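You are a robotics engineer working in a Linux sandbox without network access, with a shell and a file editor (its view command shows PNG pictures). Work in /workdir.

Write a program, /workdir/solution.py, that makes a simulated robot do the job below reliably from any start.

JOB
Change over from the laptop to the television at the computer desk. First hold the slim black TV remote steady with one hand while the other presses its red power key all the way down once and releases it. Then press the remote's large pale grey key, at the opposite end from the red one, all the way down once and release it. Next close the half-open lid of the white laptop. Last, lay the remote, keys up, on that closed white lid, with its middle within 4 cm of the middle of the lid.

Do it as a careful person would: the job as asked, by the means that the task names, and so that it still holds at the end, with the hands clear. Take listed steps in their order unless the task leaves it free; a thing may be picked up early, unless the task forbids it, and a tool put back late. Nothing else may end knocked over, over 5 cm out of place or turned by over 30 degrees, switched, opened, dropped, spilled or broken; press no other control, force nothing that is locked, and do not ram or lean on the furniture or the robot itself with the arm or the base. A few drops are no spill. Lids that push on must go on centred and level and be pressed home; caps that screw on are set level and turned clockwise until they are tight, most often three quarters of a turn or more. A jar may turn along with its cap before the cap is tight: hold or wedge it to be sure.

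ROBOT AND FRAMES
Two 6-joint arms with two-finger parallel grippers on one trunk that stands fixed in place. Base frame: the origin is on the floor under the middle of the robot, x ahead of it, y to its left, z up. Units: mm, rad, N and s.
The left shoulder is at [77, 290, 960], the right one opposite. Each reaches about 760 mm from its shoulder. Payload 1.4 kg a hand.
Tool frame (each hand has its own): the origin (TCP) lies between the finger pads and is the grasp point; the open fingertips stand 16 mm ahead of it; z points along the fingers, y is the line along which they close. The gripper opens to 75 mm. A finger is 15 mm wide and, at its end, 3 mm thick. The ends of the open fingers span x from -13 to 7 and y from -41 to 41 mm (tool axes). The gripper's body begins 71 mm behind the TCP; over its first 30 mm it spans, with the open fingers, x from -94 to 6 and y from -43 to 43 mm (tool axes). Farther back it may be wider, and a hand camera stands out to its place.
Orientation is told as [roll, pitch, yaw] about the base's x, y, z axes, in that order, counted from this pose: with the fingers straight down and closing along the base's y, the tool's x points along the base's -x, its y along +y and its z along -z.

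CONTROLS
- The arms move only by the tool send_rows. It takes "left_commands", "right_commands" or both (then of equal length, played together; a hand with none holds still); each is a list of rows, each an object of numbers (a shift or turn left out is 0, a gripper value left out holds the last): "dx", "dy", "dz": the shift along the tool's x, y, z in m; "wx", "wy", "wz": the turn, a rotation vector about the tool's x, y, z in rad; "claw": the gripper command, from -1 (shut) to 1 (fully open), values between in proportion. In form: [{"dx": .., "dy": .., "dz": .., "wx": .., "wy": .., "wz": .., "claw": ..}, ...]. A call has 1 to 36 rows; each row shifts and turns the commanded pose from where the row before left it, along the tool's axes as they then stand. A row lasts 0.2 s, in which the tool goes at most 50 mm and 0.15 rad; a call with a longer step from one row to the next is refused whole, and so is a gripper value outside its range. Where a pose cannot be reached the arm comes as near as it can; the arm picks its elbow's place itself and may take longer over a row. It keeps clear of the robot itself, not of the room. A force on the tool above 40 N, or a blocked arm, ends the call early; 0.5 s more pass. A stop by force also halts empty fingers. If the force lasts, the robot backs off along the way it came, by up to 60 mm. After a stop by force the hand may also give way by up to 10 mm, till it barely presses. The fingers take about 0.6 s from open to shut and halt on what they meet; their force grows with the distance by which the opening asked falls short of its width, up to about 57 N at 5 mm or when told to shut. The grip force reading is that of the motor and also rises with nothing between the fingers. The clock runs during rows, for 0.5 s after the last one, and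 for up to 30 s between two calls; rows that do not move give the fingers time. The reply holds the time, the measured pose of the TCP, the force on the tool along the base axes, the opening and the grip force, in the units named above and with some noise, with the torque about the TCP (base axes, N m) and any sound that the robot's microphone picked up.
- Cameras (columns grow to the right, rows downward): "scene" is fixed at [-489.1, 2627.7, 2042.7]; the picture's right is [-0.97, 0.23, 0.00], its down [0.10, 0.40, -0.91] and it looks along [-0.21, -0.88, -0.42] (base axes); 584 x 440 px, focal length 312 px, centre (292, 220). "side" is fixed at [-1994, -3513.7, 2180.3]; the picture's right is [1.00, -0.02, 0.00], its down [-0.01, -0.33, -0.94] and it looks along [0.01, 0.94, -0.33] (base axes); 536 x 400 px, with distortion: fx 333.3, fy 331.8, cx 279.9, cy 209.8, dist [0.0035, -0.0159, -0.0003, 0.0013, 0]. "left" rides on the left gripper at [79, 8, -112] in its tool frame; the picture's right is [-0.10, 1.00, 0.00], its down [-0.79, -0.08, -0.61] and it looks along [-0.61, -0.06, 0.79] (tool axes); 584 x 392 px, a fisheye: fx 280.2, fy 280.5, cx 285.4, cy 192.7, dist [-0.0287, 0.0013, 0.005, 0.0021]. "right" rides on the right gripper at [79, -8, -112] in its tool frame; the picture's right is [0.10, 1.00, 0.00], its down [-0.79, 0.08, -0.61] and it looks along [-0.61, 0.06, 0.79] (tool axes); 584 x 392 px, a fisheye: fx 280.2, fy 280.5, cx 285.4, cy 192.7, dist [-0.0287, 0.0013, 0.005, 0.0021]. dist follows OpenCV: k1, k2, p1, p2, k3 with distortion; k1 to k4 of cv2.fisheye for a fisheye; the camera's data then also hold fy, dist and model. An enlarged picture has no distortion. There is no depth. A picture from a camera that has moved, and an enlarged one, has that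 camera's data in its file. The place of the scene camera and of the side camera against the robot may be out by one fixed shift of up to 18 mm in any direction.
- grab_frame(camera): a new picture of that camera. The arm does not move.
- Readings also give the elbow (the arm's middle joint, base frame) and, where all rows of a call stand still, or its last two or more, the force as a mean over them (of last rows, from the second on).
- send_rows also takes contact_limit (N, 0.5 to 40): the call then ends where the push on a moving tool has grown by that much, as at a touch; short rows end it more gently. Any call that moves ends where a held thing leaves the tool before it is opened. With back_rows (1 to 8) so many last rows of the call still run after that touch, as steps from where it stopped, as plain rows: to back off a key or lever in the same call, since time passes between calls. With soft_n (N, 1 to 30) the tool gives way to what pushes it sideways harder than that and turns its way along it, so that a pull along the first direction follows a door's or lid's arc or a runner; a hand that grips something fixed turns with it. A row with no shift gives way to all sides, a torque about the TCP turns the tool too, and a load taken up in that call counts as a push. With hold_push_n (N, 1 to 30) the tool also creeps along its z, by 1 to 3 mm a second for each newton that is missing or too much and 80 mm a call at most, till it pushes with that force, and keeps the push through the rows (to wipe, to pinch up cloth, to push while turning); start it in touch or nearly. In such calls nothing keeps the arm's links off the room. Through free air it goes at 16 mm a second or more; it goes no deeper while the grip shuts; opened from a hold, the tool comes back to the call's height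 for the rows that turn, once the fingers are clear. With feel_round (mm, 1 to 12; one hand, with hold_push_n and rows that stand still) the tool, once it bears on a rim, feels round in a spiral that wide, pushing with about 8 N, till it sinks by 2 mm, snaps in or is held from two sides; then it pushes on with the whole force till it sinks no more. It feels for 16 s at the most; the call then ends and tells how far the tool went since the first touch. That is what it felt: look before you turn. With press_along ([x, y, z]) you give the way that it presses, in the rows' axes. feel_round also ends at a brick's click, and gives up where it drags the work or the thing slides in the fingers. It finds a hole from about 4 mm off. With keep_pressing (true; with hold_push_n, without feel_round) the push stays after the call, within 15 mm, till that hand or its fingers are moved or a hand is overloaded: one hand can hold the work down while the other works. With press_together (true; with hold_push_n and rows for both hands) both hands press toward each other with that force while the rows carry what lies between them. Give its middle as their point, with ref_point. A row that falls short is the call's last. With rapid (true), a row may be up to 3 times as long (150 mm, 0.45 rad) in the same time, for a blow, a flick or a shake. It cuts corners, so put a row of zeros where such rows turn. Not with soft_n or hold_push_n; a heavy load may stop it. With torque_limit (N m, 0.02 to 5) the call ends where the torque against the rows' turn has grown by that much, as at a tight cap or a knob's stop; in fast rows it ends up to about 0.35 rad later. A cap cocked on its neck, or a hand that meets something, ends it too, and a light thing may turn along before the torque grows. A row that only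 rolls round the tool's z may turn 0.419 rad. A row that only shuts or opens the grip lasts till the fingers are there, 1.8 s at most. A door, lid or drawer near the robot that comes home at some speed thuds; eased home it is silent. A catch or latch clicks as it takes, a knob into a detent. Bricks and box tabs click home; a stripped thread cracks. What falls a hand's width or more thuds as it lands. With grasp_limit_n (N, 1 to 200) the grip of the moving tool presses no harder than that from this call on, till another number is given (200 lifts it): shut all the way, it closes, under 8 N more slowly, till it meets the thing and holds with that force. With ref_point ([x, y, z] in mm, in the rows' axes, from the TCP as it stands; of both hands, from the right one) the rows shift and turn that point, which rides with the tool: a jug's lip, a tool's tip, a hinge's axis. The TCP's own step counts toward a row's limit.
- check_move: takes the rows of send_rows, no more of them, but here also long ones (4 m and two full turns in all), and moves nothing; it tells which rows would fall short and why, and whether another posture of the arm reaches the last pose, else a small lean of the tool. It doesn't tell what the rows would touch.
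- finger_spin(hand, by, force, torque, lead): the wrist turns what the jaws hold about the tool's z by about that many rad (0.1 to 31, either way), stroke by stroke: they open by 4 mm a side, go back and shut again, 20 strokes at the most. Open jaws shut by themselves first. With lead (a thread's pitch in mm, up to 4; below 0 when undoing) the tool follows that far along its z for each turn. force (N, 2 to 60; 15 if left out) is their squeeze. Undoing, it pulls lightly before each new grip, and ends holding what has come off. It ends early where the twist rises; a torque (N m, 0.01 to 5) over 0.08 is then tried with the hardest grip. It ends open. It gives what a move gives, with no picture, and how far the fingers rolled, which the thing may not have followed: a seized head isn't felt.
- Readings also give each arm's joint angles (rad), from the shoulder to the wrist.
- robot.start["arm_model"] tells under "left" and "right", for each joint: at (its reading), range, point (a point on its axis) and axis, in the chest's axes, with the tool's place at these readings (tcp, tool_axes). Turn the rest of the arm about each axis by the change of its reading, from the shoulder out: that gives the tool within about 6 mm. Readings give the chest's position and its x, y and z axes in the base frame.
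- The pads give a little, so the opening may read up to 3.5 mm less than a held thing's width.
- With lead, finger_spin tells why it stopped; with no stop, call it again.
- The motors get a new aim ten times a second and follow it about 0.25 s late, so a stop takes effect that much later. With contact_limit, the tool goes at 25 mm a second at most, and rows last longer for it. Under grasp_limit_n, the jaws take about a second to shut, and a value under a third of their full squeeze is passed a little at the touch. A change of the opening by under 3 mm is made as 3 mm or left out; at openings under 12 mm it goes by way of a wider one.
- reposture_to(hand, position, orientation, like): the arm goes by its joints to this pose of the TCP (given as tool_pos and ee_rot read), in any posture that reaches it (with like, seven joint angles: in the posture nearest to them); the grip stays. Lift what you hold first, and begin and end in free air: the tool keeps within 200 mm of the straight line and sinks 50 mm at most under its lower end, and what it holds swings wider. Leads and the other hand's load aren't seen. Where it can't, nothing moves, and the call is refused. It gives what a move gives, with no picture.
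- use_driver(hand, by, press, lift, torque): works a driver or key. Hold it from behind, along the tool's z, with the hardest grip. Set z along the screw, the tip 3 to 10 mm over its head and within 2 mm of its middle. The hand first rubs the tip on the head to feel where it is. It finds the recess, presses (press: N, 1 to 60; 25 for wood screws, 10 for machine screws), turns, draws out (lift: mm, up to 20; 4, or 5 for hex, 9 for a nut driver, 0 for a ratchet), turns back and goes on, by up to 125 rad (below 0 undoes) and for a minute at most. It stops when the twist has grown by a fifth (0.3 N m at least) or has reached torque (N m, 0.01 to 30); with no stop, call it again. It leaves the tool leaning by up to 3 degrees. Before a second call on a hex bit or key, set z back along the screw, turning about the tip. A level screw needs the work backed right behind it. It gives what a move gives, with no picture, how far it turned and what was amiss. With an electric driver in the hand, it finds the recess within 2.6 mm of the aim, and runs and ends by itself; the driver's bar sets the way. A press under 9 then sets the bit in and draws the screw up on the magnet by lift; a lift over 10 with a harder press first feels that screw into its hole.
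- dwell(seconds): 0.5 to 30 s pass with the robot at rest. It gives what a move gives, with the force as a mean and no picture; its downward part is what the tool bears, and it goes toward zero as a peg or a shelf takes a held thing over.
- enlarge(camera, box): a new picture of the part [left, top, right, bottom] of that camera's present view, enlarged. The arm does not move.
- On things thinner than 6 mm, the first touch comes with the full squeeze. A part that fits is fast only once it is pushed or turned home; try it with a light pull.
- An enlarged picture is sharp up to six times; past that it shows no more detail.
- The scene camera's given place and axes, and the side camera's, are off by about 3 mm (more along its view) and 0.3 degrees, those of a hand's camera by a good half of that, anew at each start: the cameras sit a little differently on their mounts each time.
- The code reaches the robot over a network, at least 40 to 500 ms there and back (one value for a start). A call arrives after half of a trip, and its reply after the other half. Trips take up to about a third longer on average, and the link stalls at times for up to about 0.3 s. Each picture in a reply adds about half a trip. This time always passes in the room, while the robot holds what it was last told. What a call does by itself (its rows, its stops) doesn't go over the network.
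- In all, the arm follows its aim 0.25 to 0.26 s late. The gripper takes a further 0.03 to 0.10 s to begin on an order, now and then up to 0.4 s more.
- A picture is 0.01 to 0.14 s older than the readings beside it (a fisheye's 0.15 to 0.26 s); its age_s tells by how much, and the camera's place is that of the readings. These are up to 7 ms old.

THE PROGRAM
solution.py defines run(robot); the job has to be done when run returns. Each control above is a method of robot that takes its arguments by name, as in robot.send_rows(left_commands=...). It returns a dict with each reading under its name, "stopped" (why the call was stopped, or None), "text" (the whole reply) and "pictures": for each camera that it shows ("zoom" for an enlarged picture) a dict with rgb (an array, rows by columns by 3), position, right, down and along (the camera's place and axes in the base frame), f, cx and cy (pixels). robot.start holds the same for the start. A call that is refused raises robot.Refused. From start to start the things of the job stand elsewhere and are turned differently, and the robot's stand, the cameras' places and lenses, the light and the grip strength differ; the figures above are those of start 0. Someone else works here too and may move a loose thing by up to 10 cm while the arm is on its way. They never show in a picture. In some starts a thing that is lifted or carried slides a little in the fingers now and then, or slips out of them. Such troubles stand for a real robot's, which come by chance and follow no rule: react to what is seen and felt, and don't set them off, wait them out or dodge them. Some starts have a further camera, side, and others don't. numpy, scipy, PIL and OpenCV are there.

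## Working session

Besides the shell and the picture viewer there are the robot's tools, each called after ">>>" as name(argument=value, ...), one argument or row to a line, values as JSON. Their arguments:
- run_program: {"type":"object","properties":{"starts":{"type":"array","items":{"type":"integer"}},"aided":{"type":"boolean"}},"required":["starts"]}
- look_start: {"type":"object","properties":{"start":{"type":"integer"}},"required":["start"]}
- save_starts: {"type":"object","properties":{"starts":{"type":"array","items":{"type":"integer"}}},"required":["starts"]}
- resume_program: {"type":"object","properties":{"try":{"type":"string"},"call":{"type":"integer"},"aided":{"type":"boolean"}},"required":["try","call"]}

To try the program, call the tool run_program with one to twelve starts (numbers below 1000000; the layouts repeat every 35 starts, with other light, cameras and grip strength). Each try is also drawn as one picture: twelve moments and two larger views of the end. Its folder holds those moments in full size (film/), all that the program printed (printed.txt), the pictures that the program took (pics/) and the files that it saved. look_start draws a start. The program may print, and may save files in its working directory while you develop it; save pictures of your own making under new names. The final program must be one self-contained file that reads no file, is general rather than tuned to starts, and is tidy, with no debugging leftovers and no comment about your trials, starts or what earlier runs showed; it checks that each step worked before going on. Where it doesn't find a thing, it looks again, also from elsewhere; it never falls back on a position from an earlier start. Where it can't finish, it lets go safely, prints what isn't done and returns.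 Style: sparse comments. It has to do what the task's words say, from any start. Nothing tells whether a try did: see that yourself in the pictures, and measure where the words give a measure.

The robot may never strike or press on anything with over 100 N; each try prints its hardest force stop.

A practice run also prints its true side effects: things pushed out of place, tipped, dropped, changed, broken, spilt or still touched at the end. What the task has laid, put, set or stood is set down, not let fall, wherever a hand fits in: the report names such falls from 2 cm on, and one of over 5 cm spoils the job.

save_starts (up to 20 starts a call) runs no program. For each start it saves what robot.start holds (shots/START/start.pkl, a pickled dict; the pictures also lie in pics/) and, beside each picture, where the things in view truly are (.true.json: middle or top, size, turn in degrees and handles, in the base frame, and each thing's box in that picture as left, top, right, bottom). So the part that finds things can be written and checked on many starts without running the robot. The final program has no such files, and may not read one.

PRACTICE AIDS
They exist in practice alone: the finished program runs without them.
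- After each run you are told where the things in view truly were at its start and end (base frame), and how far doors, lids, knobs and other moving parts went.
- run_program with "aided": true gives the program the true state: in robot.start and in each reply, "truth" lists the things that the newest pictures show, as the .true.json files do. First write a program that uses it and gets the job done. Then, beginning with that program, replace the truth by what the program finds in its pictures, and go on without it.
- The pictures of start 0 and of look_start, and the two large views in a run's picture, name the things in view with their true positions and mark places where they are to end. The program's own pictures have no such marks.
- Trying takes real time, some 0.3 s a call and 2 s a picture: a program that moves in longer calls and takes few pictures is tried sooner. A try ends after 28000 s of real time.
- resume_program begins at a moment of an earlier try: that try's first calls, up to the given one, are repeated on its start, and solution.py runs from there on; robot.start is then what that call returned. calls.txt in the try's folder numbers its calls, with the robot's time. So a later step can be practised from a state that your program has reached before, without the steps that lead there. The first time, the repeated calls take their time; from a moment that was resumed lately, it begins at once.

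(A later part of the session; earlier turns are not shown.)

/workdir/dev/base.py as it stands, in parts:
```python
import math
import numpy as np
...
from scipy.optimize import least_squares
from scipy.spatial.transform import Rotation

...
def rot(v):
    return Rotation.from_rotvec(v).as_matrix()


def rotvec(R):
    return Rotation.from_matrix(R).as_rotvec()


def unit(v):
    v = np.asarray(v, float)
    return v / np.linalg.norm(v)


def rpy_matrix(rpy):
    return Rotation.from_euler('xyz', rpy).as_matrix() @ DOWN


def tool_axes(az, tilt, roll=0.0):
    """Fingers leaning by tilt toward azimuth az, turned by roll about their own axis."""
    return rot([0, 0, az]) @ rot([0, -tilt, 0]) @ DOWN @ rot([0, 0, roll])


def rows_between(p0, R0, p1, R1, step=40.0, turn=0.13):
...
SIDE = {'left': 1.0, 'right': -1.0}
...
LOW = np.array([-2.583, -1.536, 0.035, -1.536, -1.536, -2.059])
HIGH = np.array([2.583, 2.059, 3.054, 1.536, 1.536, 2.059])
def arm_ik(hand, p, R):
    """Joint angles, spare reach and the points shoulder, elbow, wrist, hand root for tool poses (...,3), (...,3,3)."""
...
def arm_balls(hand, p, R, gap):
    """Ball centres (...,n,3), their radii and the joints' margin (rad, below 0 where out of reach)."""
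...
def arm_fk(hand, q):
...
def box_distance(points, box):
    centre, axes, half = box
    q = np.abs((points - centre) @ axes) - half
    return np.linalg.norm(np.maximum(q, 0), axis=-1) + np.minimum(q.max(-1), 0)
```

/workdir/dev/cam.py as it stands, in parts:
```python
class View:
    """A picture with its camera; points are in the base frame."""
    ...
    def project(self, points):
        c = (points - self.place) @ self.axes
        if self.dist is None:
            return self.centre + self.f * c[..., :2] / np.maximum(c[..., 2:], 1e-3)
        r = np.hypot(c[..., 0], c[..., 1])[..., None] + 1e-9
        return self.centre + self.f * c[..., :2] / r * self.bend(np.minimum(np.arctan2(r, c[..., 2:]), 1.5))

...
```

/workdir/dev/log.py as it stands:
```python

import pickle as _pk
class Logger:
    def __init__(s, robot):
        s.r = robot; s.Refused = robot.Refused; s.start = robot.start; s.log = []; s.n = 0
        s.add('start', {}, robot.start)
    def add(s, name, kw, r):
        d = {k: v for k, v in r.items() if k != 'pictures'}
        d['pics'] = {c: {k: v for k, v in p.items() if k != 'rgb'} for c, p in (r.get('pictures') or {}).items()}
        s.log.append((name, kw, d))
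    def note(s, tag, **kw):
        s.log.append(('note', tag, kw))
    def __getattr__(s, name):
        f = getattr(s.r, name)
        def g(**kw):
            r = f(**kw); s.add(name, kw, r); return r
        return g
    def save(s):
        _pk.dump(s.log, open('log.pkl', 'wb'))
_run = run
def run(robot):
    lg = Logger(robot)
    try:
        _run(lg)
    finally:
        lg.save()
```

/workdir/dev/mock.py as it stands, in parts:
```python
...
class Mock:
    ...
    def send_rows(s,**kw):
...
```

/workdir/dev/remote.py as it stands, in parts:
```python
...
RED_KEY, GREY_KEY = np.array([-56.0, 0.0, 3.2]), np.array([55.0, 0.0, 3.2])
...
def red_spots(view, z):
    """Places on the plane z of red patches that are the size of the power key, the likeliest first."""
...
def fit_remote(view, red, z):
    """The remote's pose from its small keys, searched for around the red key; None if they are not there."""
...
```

View /workdir/tmp/a.png

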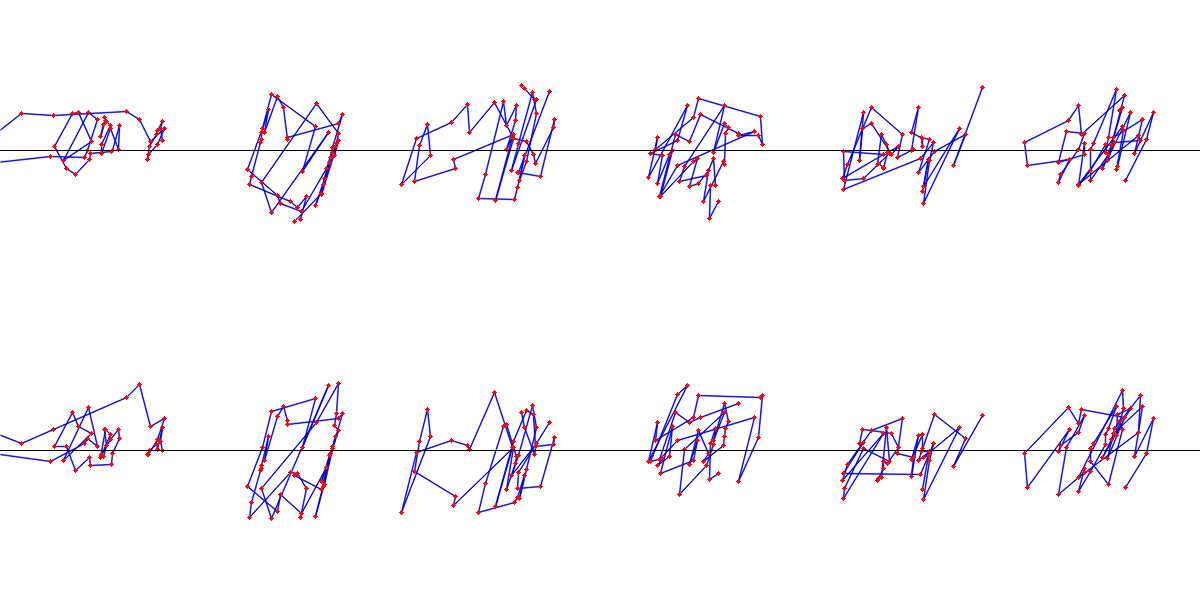

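```bash
cd /workdir
cat > dev/rig.py <<'E'


class Unfinished(Exception):
    pass


def joints(hand, p, R):
    return arm_ik(hand, p, R)[0]


def other(hand):
    return 'left' if hand == 'right' else 'right'


class Rig:
    """Both arms, moved in true coordinates: the read joints plus offsets learnt from looks at the remote."""

    def __init__(self, robot):
        self.robot, self.reading = robot, robot.start
        self.state = np.zeros(15)
        self.cover = np.diag(np.r_[np.tile(OFFSET_SPREAD, 2), 1e3, 1e3, 3.0] ** 2)
        self.slack = {hand: np.zeros(6) for hand in SIDE}
        self.boxes = {'trunk': (np.array([0, 0, 480.0]), np.eye(3), np.array([105, 340, 480.0])),
                      'neck': (np.array([0, 0, 1300.0]), np.eye(3), np.array([70, 70, 400.0])),
                      'desk': (np.array([0, 0, 0.0]), np.eye(3), np.array([2e3, 2e3, DESK + 2]))}
        self.rng = np.random.default_rng(0)
        self.heard = ''

    def offsets(self, hand):
        return self.state[:6] if hand == 'left' else self.state[6:12]

    def read_joints(self, hand, reading=None):
        reading = reading or self.reading
        return joints(hand, np.array(reading[hand + '_tool_pos']), rpy_matrix(reading[hand + '_ee_rot']))

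    def pose(self, hand):
        return arm_fk(hand, self.read_joints(hand) + self.offsets(hand))

    def gap(self, hand):
        return self.reading[hand + '_finger_gap']

    def send(self, hand, rows, **options):
        for i in range(0, len(rows), 36):
            self.reading = self.robot.send_rows(**{hand + '_commands': rows[i:i + 36]}, **options)
            if self.reading['stopped']:
                return False
        return True

    def follow(self, hand, path, step=35.0, turn=0.12, extra=0.0, **options):
        """Runs through true joint angles; each joint's aim leads by its friction's play."""
        now = self.read_joints(hand)
        aim, lead, rows = now + self.slack[hand], self.slack[hand], []
        for q in np.atleast_2d(path) - self.offsets(hand):
            moving = np.abs(q - now) > 0.2 * PLAY
            lead, now = np.where(moving, PLAY * np.sign(q - now), lead), np.where(moving, q, now)
            rows += rows_between(*arm_fk(hand, aim), *arm_fk(hand, now + lead + extra), step, turn)
            aim = now + lead + extra
        done = self.send(hand, rows + [{}], **options)
        self.slack[hand] = aim - self.read_joints(hand) if done else np.zeros(6)
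        return done

    def line(self, hand, p, R, step=20.0):
        p0, R0 = self.pose(hand)
        w = rotvec(R0.T @ R)
        n = max(1, math.ceil(np.linalg.norm(p - p0) / step), math.ceil(np.linalg.norm(w) / 0.08))
        t = np.arange(1, n + 1)[:, None] / n
        return joints(hand, p0 + t * (p - p0), R0 @ rot(t * w))

    def move(self, hand, p, R, within=4.0, step=20.0):
        """Straight to a pose; gives the distance that is left."""
        for _ in range(4):
            done = self.follow(hand, self.line(hand, p, R, step))
            miss = np.linalg.norm(self.pose(hand)[0] - p)
            if miss < within or miss > 15 or not done:
                break
        return miss

    def clearance(self, hand, p, R, gap, skip=(), partner=None):
        """Free room (mm) round the arm at tool poses; nearness to a joint's limit counts as little room."""
        centres, radii, margin = arm_balls(hand, p, R, gap)
        room = np.where(margin > 0, 15 + 250 * margin, -100.0)
        for name, box in self.boxes.items():
            if name not in skip:
                n = -3 if name == 'trunk' else None
                room = np.minimum(room, (box_distance(centres[..., :n, :], box) - radii[:n]).min(-1))
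        if 'arm' not in skip:
            theirs, their_radii, _ = arm_balls(other(hand), *(partner or self.pose(other(hand))), self.gap(other(hand)))
            apart = cdist(centres.reshape(-1, 3), theirs) - their_radii
            room = np.minimum(room, (apart.min(-1).reshape(centres.shape[:-1]) - radii).min(-1))
        return room

    def travel(self, hand, p, R):
        """To a pose through free air, round the known things."""
        start, goal = self.read_joints(hand) + self.offsets(hand), joints(hand, p, R)
        gap, high = self.gap(hand), joints(hand, *REST[hand])
        ends = self.clearance(hand, *arm_fk(hand, np.array([start, goal])), gap)
        t = np.linspace(0, 1, 13)[1:, None]

        def spare(routes):
            q = (routes[:, :-1, None] + t * np.diff(routes, axis=1)[:, :, None]).reshape(len(routes), -1, 6)
            P, A = arm_fk(hand, q)
            away = [np.linalg.norm(P - end, axis=-1) for end in (self.pose(hand)[0], p)]
            need = np.minimum(np.minimum(ends[0] - 4 + 0.1 * away[0], ends[1] - 4 + 0.1 * away[1]), 35.0)
            return (self.clearance(hand, P, A, gap) - need).min(-1)

        best = np.array([start, (start + goal) / 2, goal])
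        room = spare(best[None])[0]
        for trial in range(12):
            if room >= 0:
                break
            lift = self.rng.uniform(0, 1, (40, 2, 1))
            mix = np.sort(self.rng.uniform(0, 1, (40, 2, 1)), axis=1)
            via = (start + mix * (goal - start)) * (1 - lift) + lift * high + self.rng.normal(0, 0.03 * trial, (40, 2, 6))
            routes = np.concatenate([np.tile(start, (40, 1, 1)), np.clip(via, LOW + 0.1, HIGH - 0.1),
                                     np.tile(goal, (40, 1, 1))], 1)
            rooms = spare(routes)
            i = np.argmax(np.minimum(rooms, 0) * 100 - np.abs(np.diff(routes, axis=1)).max(2).sum(1))
            if rooms[i] > room:
                best, room = routes[i], rooms[i]
        if room < -12:
            raise Unfinished('there is no free way for the %s arm' % hand)
        path = []
        for a, b in zip(best[:-1], best[1:]):
            far = np.linalg.norm(np.diff(arm_fk(hand, np.array([a, b]))[0], axis=0))
            path += list(np.linspace(a, b, 2 + int(max(np.abs(b - a).sum() / 0.13, far / 28)))[1:])
        if not self.follow(hand, np.array(path), 45.0, 0.14) or np.linalg.norm(self.pose(hand)[0] - p) > 30:
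            raise Unfinished('the %s arm was stopped on its way' % hand)

    def fingers(self, hand, gap, **options):
        self.send(hand, [{'claw': float(np.clip(gap / 37.5 - 1, -1, 1))}, {}], **options)
        return self.gap(hand)

    def corrected(self, hand, view, q):
        """The view with its camera where it truly was, for the read joints q."""
        (p0, R0), (p1, R1) = arm_fk(hand, q), arm_fk(hand, q + self.offsets(hand))
        view = copy.copy(view)
        view.place, view.axes = p1 + R1 @ R0.T @ (view.place - p0), R1 @ R0.T @ view.axes
        return view

    def look(self, hand):
        return self.corrected(hand, View(self.robot.grab_frame(camera=hand)['pictures'][hand]), self.read_joints(hand))

    def zoom(self, hand, points):
        """An enlarged view of the given places."""
        pic = self.robot.start['pictures'][hand]
        height, width = np.shape(pic['rgb'])[:2]
        view = View(pic)
        (p0, R0), (p1, R1) = arm_fk(hand, self.read_joints(hand, self.robot.start)), self.pose(hand)
        view.place, view.axes = p1 + R1 @ R0.T @ (view.place - p0), R1 @ R0.T @ view.axes
        uv = np.clip(view.project(np.asarray(points)), 0, (width, height))
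        half = int(np.clip(np.ptp(uv, axis=0).max() / 2, 45, height // 2))
        u, v = np.clip((uv.min(0) + uv.max(0)) / 2, half, (width - half, height - half)).astype(int).tolist()
        reply = self.robot.enlarge(camera=hand, box=[u - half, v - half, u + half, v + half])
        return self.corrected(hand, View(reply['pictures']['zoom']), self.read_joints(hand))

    def remote_pose(self):
        return np.r_[self.state[12:14], self.remote_z], rot([0, 0, self.state[14]])

    def learn(self, hand, view, origin, axes):
        """Kalman step on the joint offsets and the remote's place; tells whether the remote has moved."""
        q = self.read_joints(hand) + self.offsets(hand)
        p, R = arm_fk(hand, q)
        P, A = arm_fk(hand, q + 1e-5 * np.eye(6))
        spin = rotvec(A @ R.T) / 1e-5
        H = np.zeros((6, 15))
        H[:, slice(0, 6) if hand == 'left' else slice(6, 12)] = -np.r_[((P - p) / 1e-5 + np.cross(spin, origin - p)).T, spin.T]
        H[0, 12] = H[1, 13] = H[5, 14] = 1
        sight = view.place - origin
        slant = 0.006 + 0.002 / max(np.hypot(*unit(sight)[:2]), 0.15)
        shift = 1.2 + np.linalg.norm(sight) / 250
        noise = np.diag(np.array([shift, shift, shift, slant, slant, 0.006]) ** 2)
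        moved = False
        for _ in range(2):
            place, turned = self.remote_pose()
            miss = np.r_[origin - place, rotvec(axes @ turned.T)]
            S = H @ self.cover @ H.T + noise
            if miss @ np.linalg.solve(S, miss) < 30 and abs(miss[5]) < 0.3:
                self.state += self.cover @ H.T @ np.linalg.solve(S, miss)
                self.cover -= self.cover @ H.T @ np.linalg.solve(S, H @ self.cover)
                break
            moved = True
            self.expect_remote(origin, math.atan2(axes[1, 0], axes[0, 0]), self.remote_z)
        return moved

    def expect_remote(self, place, heading, z):
        self.state[12:], self.remote_z = (place[0], place[1], heading), z
        self.cover[12:, :] = self.cover[:, 12:] = 0
        self.cover[12:, 12:] = np.diag([300.0 ** 2, 300.0 ** 2, 1.0])

    def see_remote(self, hand, near=None, reach=100.0):
        """The remote's pose as this hand sees it now, and whether it has moved; None if it is not in sight."""
        centre = self.remote_pose()[0] if near is None else near
        view = self.zoom(hand, centre + reach * np.array([(1, 0, 0), (-1, 0, 0), (0, 1, 0), (0, -1, 0)]))
        for red in red_spots(view, self.remote_z + 2)[:3]:
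            fit = fit_remote(view, red, self.remote_z)
            if fit:
                p0, R0 = self.pose(hand)
                moved = self.learn(hand, view, fit[0], fit[1])
                p1, R1 = self.pose(hand)
                return p1 + R1 @ R0.T @ (fit[0] - p0), R1 @ R0.T @ fit[1], moved
        return None
E
cat >> dev/base.py <<'E'


DESK = 740.0
PLAY = np.radians([0.22, 0.55, 0.5, 0.45, 0.3, 0.3])
OFFSET_SPREAD = np.radians([1.2, 0.8, 1.0, 1.8, 2.5, 2.5])
REST = {'left': (np.array([335.0, 200.0, 1110.0]), tool_axes(-0.1, 0.42)),
        'right': (np.array([325.0, -160.0, 1110.0]), tool_axes(0.1, 0.42))}
E
sed -i 's/^import math/import copy\nimport math/; s/^from scipy.spatial.transform import Rotation/from scipy.spatial.distance import cdist\nfrom scipy.spatial.transform import Rotation/' dev/base.py
cat > dev/e5.py <<'E'
def truth_world(rig):
    T={t['name']:t for t in rig.robot.start['truth']}
    l=T['white laptop'];lid=T['white laptop lid']
    Rl=rot([0,0,np.radians(l['yaw'])]);rig.boxes['base']=(np.array(l['centre']),Rl,np.array([156,102.5,5]))
    pv=np.array(lid['pivot']);hd=np.array(lid['handles'][0]);e=unit(hd-pv);ax=Rl[:,0]
    rig.boxes['lid']=((pv+hd)/2,np.c_[ax,e,np.cross(ax,e)],np.array([156,103,4]))
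    if 'clear sports bottle' in T: b=T['clear sports bottle']['centre'][:2]
    else:
        b=T['badge press']['centre'];b=[738+b[0]+4030,-192+b[1]+210]
    rig.boxes['bottle']=(np.r_[b,874],np.eye(3),np.array([36,36,132]))
    return T
def run(robot):
    np.set_printoptions(precision=1,suppress=True,linewidth=200)
    rig=Rig(robot);T=truth_world(rig)
    rem=np.array(T['tv remote']['centre']);az=np.radians(T['tv remote']['yaw']-90)
    rig.expect_remote(rem,az,760.)
    def st(tag,s):
        print(tag,'seen',s and (s[0],round(np.degrees(np.arctan2(s[1][1,0],s[1][0,0])),1),s[1][:2,2]*57,s[2]),'off',np.degrees(rig.state[:12]))
    def keys(): return [t['now'] for t in rig.reading['truth'] if 'remote' in t['name'] and 'key' in t['name']]
    for h in SIDE:
        rig.fingers(h,0);rig.travel(h,*REST[h])
    for h in SIDE:
        rig.look(h);st(h,rig.see_remote(h))
    h='right'
    for key,mode in((GREY_KEY,0),(RED_KEY,1)):
        R=tool_axes(0.2,0.2,0.0 if mode else 0.8);tip=np.array([-1,0,6.])
        o,A=rig.remote_pose()
        rig.travel(h,o+A@key+[0,0,70]-R@tip,R)
        for up in (40,15):
            s=rig.see_remote(h);st(h,s);o,A,_=s
            print('miss',rig.move(h,o+A@key+[0,0,up]-R@tip,R,1.5))
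        s=rig.see_remote(h);st(h,s);o,A,_=s
        def rep(tag):
            p,Rn=rig.pose(h);r=rig.reading
            print(tag,'tip',(p+Rn@tip-o)@A-key,'F',r[h+'_force'],keys(),r['stopped'],[l for l in r['text'].split('\n') if not l.startswith(('left','right','chest','time','head'))])
        rep('hover')
        if mode==0:
            for up in (8,4,2,0,-2,-4):
                rig.follow(h,rig.line(h,o+A@key+[0,0,up]-R@tip,R));rep(up)
            for k in range(8):
                rig.send(h,[dict(zip(('dx','dy','dz'),map(float,R.T@[0,0,-0.004]))),{}]);rep('push')
        else:
            rig.follow(h,rig.line(h,o+A@key+[0,0,6]-R@tip,R));rep(6)
            for f in (3,6,10):
                rig.send(h,[{}]*12,hold_push_n=f,press_along=[float(x) for x in R.T@[0,0,-1]],keep_pressing=True);rep(f)
        v=rig.zoom(h,o+A@key+40*np.array([(1,0,0),(-1,0,0),(0,1,0),(0,-1,0)]))
        rig.send(h,[dict(zip(('dx','dy','dz'),map(float,R.T@[0,0,0.015])))]*5+[{}]);rep('up');rig.slack[h]=np.zeros(6)
E
cat > build.sh <<'E'
cd /workdir/dev; cat base.py cam.py remote.py rig.py $1 log.py > ../solution.py
E
sh build.sh e5.py
```

```text
(no output)
```

>>> run_program(
  starts=[19],
  aided=true,
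)

```text
start 19: the program crashed; ended at 20 s after 10 calls; force stops 0; side effects: none; picture: runs/010_start19/film.png
truly, at the start (base frame, mm): tv remote middle [399.0, -95.0, 751.0], turned 88.0 degrees; badge press middle [-4130.0, -160.0, 895.0], turned 90.0 degrees; tv remote power key middle [343.0, -93.0, 760.0], slid to -0.0 (shut 0.0, open 2.0); tv remote source key middle [454.0, -97.0, 760.0], slid to -0.0 (shut 0.0, open 2.0); white laptop lid middle [538.0, 179.0, 823.0], turned to 44.7 degrees (shut 0.0, open 110.0); white laptop middle [508.0, 183.0, 745.0], turned -88.0 degrees; computer mouse middle [530.0, -250.0, 760.0], turned 0.0 degrees; earbud case middle [410.0, 440.0, 760.0], turned -70.0 degrees; cracker middle [464.0, 450.0, 765.0], turned -74.0 degrees; cracker middle [464.0, 450.0, 757.0], turned -76.0 degrees; grey mouse pad middle [521.0, -188.0, 741.0], turned -3.0 degrees; cracker middle [464.0, 450.0, 748.0], turned -78.0 degrees; cracker tray middle [463.0, 455.0, 752.0], turned -78.0 degrees
truly, at the end (base frame, mm): tv remote middle [399.0, -95.0, 751.0], turned 88.0 degrees; badge press middle [-4130.0, -160.0, 895.0], turned 90.0 degrees; tv remote power key middle [343.0, -93.0, 760.0], slid to -0.0 (shut 0.0, open 2.0); tv remote source key middle [454.0, -97.0, 760.0], slid to -0.0 (shut 0.0, open 2.0); white laptop lid middle [538.0, 179.0, 823.0], turned to 44.7 degrees (shut 0.0, open 110.0); white laptop middle [508.0, 183.0, 745.0], turned -88.0 degrees; grey mouse pad middle [521.0, -188.0, 741.0], turned -3.0 degrees; computer mouse middle [530.0, -250.0, 760.0], turned 0.0 degrees; clear sports bottle middle [638.0, -142.0, 856.0], turned 0.0 degrees; black bottle cap middle [638.0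, -142.0, 981.0], turned 0.0 degrees; black charger middle [712.0, -110.0, 756.0], turned 10.0 degrees; monitor power key middle [742.0, -83.0, 806.0], slid to -0.0 (shut 0.0, open 2.0); tied charging lead middle [786.0, -50.0, 751.0], turned 86.0 degrees; small grey cup middle [795.0, -200.0, 765.0], turned 0.0 degrees; monitor middle [759.0, 188.0, 943.0], turned -88.0 degrees; monitor cord middle [877.0, -36.0, 767.0]
truly, parts that move: tv remote power key slides from 0 (shut) to 2 (open) mm: -0 at the start, -0 to -0 on the way, -0 at the end; tv remote source key slides from 0 (shut) to 2 (open) mm: -0 at the start, -0 to -0 on the way, -0 at the end; white laptop lid turns from 0 (shut) to 110 (open) degrees: 44.7 at the start, 44.7 to 44.7 on the way, 44.7 at the end; monitor power key slides from 0 (shut) to 2 (open) mm: -0 at the start, -0 to -0 on the way, -0 at the end
left seen (array([403.5, -93.1, 759.7]), np.float64(-2.6), array([0., 0.]), False) off [-0.  -0.2 -0.4 -0.7  0.1 -0.1  0.   0.   0.   0.   0.   0. ]
right seen None off [-0.  -0.2 -0.4 -0.7  0.1 -0.1  0.   0.   0.   0.   0.   0. ]
right seen None off [-0.  -0.2 -0.4 -0.7  0.1 -0.1  0.   0.   0.   0.   0.   0. ]
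Traceback (most recent call last):
  File "solution.py", line 543, in run
    _run(lg)
    ~~~~^^^^
  File "solution.py", line 502, in run
    s=rig.see_remote(h);st(h,s);o,A,_=s
                                ^^^^^
TypeError: cannot unpack non-iterable NoneType object
```

```bash
cd /workdir; ls; ls dev; cat build.sh; cat dev/base.py dev/cam.py
```

```text
build.sh
dev
k.py
mont.py
pics
runs
shots
solution.py
start0
study.py
t.py
t2.py
tab.py
tmp
all.py
base.py
cam.py
e1.py
e2.py
e3.py
e4.py
e5.py
layouts.py
ld.py
log.py
mock.py
remote.py
rig.py
cd /workdir/dev; cat base.py cam.py remote.py rig.py $1 log.py > ../solution.py
import copy
import math
import numpy as np
import cv2
from scipy.optimize import least_squares
from scipy.spatial.distance import cdist
from scipy.spatial.transform import Rotation

DOWN = np.diag([-1.0, 1.0, -1.0])


def rot(v):
    return Rotation.from_rotvec(v).as_matrix()


def rotvec(R):
    return Rotation.from_matrix(R).as_rotvec()


def unit(v):
    v = np.asarray(v, float)
    return v / np.linalg.norm(v)


def rpy_matrix(rpy):
    return Rotation.from_euler('xyz', rpy).as_matrix() @ DOWN


def tool_axes(az, tilt, roll=0.0):
    """Fingers leaning by tilt toward azimuth az, turned by roll about their own axis."""
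    return rot([0, 0, az]) @ rot([0, -tilt, 0]) @ DOWN @ rot([0, 0, roll])


def rows_between(p0, R0, p1, R1, step=40.0, turn=0.13):
    w = rotvec(R0.T @ R1)
    n = max(1, math.ceil(np.linalg.norm(p1 - p0) / step), math.ceil(np.linalg.norm(w) / turn))
    rows = []
    for i in range(n):
        R = R0 @ rot(w * i / n)
        d = R.T @ (p1 - p0) / n / 1000
        rows.append(dict(zip(('dx', 'dy', 'dz', 'wx', 'wy', 'wz'), map(float, (*d, *(w / n))))))
    return rows


SIDE = {'left': 1.0, 'right': -1.0}
UPPER, FORE, FORE_BEND = 264.0, math.hypot(245.0, 60.0), math.atan2(60.0, 245.0)
LINK5, HAND, CRANK = 74.0, 166.3, 44.0
LOW = np.array([-2.583, -1.536, 0.035, -1.536, -1.536, -2.059])
HIGH = np.array([2.583, 2.059, 3.054, 1.536, 1.536, 2.059])


def arm_ik(hand, p, R):
    """Joint angles, spare reach and the points shoulder, elbow, wrist, hand root for tool poses (...,3), (...,3,3)."""
    x, z = R[..., 0], R[..., 2]
    root = p - HAND * z - CRANK * x
    base = np.array([60.0, 300.0 * SIDE[hand], 960.0])
    az = np.arctan2(root[..., 1] - base[1], root[..., 0] - base[0])
    zero = np.zeros_like(az)
    out = np.stack([np.cos(az), np.sin(az), zero], -1)
    n = np.stack([-np.sin(az), np.cos(az), zero], -1)
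    up = np.array([0.0, 0.0, 1.0])
    swing = np.arcsin(np.clip((z * n).sum(-1), -1, 1))
    dip = np.arctan2(-z[..., 2], (z * out).sum(-1))
    d = np.cos(dip)[..., None] * out - np.sin(dip)[..., None] * up
    wrist = root - LINK5 * d
    shoulder = base + 20.0 * out
    r, h = ((wrist - shoulder) * out).sum(-1), wrist[..., 2] - base[2]
    far = np.hypot(r, h)
    bend = np.arccos(np.clip((far ** 2 - UPPER ** 2 - FORE ** 2) / (2 * UPPER * FORE), -1, 1))
    rise = np.arctan2(h, r) + np.arctan2(FORE * np.sin(bend), UPPER + FORE * np.cos(bend))
    elbow = shoulder + UPPER * (np.cos(rise)[..., None] * out + np.sin(rise)[..., None] * up)
    q2, q3 = np.pi / 2 - rise, bend + FORE_BEND
    x0 = np.cross(n, d)
    roll = np.arctan2((np.cross(x0, x) * z).sum(-1), (x0 * x).sum(-1))
    q = np.stack([az, q2, q3, dip - (q2 + q3 - np.pi / 2), swing, roll], -1)
    return q, UPPER + FORE - far, np.stack([shoulder, elbow, wrist, root], -2)


def hand_balls(hand, gap):
    """Balls (x, y, z, radius) in the tool frame that cover the hand; the first two are the fingertips."""
    g = gap / 2
    finger = [(-2, 2, 3, 6), (-10, 4, -14, 12), (-12, 9, -36, 16), (-38, 9, -38, 16), (-64, 11, -47, 14),
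              (-88, 11, -51, 13), (-12, 12, -64, 15), (-50, 12, -64, 15), (-86, 12, -66, 15)]
    balls = [(x, s * (g + y), z, r) for x, y, z, r in finger for s in (1, -1)]
    balls += [(x, y, -73, 21) for x in (-18, -50, -82) for y in (-22, 22)]
    balls += [(-88, 0, -96, 16), (-44, 0, -105, 31), (-44, 0, -135, 31), (-44, 0, -166, 32)]
    balls += [(79, 8 * SIDE[hand], -122, 19), (50, 5 * SIDE[hand], -128, 9), (25, 0, -128, 9), (0, 0, -128, 9)]
    return np.array(balls, float)


def arm_balls(hand, p, R, gap):
    """Ball centres (...,n,3), their radii and the joints' margin (rad, below 0 where out of reach)."""
    q, spare, pts = arm_ik(hand, p, R)
    shoulder, elbow, wrist, root = (pts[..., i, :] for i in range(4))
    own = hand_balls(hand, gap)
    centres = p[..., None, :] + np.einsum('...ij,nj->...ni', R, own[:, :3])
    side = np.stack([-np.sin(q[..., 0]), np.cos(q[..., 0]), 0 * spare], -1)
    motor = root + 62.0 * np.cross((root - wrist) / LINK5, side)
    links = [motor, (wrist + root) / 2] + [wrist + t * (elbow - wrist) for t in np.linspace(0, 1, 7)]
    links += [elbow + t * (shoulder - elbow) for t in (0.25, 0.5, 0.75)]
    radii = np.r_[own[:, 3], 43.0, 33.0, [37.0] * (len(links) - 2)]
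    margin = np.minimum(np.minimum(q - LOW, HIGH - q).min(-1), spare / 100.0)
    return np.concatenate([centres, np.stack(links, -2)], -2), radii, margin


def arm_fk(hand, q):
    az, q2, q3, q4, swing, roll = (q[..., i, None] for i in range(6))
    zero = np.zeros_like(az)
    out = np.concatenate([np.cos(az), np.sin(az), zero], -1)
    n = np.concatenate([-np.sin(az), np.cos(az), zero], -1)
    up = np.array([0.0, 0.0, 1.0])
    fore, dip = q2 + q3 - FORE_BEND, q2 + q3 + q4 - np.pi / 2
    d = np.cos(dip) * out - np.sin(dip) * up
    root = (np.array([60.0, 300.0 * SIDE[hand], 960.0]) + LINK5 * d
            + (20.0 + UPPER * np.sin(q2) + FORE * np.sin(fore)) * out + (UPPER * np.cos(q2) + FORE * np.cos(fore)) * up)
    z = np.cos(swing) * d + np.sin(swing) * n
    x0 = np.cross(n, d)
    x = np.cos(roll) * x0 + np.sin(roll) * np.cross(z, x0)
    return root + HAND * z + CRANK * x, np.stack([x, np.cross(z, x), z], -1)


def box_distance(points, box):
    centre, axes, half = box
    q = np.abs((points - centre) @ axes) - half
    return np.linalg.norm(np.maximum(q, 0), axis=-1) + np.minimum(q.max(-1), 0)


DESK = 740.0
PLAY = np.radians([0.22, 0.55, 0.5, 0.45, 0.3, 0.3])
OFFSET_SPREAD = np.radians([1.2, 0.8, 1.0, 1.8, 2.5, 2.5])
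REST = {'left': (np.array([335.0, 200.0, 1110.0]), tool_axes(-0.1, 0.42)),
        'right': (np.array([325.0, -160.0, 1110.0]), tool_axes(0.1, 0.42))}


class View:
    """A picture with its camera; points are in the base frame."""

    def __init__(self, pic):
        self.rgb = np.asarray(pic['rgb'])
        self.place = np.array(pic['position'], float)
        u, _, vt = np.linalg.svd(np.array([pic['right'], pic['down'], pic['along']], float).T)
        self.axes = u @ vt
        self.f = np.array([pic['f'], pic.get('fy', pic['f'])], float)
        self.centre = np.array([pic['cx'], pic['cy']], float) - 0.5
        self.dist = np.asarray(pic['dist'], float) if pic.get('model') == 'fisheye' else None

    def bend(self, t):
        return t * (1 + sum(k * t ** (2 * i + 2) for i, k in enumerate(self.dist)))

    def project(self, points):
        c = (points - self.place) @ self.axes
        if self.dist is None:
            return self.centre + self.f * c[..., :2] / np.maximum(c[..., 2:], 1e-3)
        r = np.hypot(c[..., 0], c[..., 1])[..., None] + 1e-9
        return self.centre + self.f * c[..., :2] / r * self.bend(np.minimum(np.arctan2(r, c[..., 2:]), 1.5))

    def rays(self, pixels):
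        xy = (np.asarray(pixels, float) - self.centre) / self.f
        r = np.linalg.norm(xy, axis=-1, keepdims=True) + 1e-9
        if self.dist is None:
            t = np.arctan(r)
        else:
            t = r.copy()
            for _ in range(5):
                t += r - self.bend(t)
        return np.concatenate([xy / r * np.sin(t), np.cos(t)], -1) @ self.axes.T

    def on_plane(self, pixels, z):
        d = self.rays(pixels)
        return self.place + d * (z - self.place[2]) / np.minimum(d[..., 2:], -1e-3)


def sample(image, uv):
    """Bilinear values of an image at pixel places (...,2); 0 outside."""
    flat = np.clip(uv, -50, 5000).astype(np.float32).reshape(-1, 2)
    n = len(flat)
    flat = np.concatenate([flat, np.zeros((-n % 1024, 2), np.float32)]).reshape(-1, 1024, 2)
    out = cv2.remap(image, flat, None, cv2.INTER_LINEAR)
    return out.reshape(-1, *image.shape[2:])[:n].reshape(uv.shape[:-1] + image.shape[2:])
```

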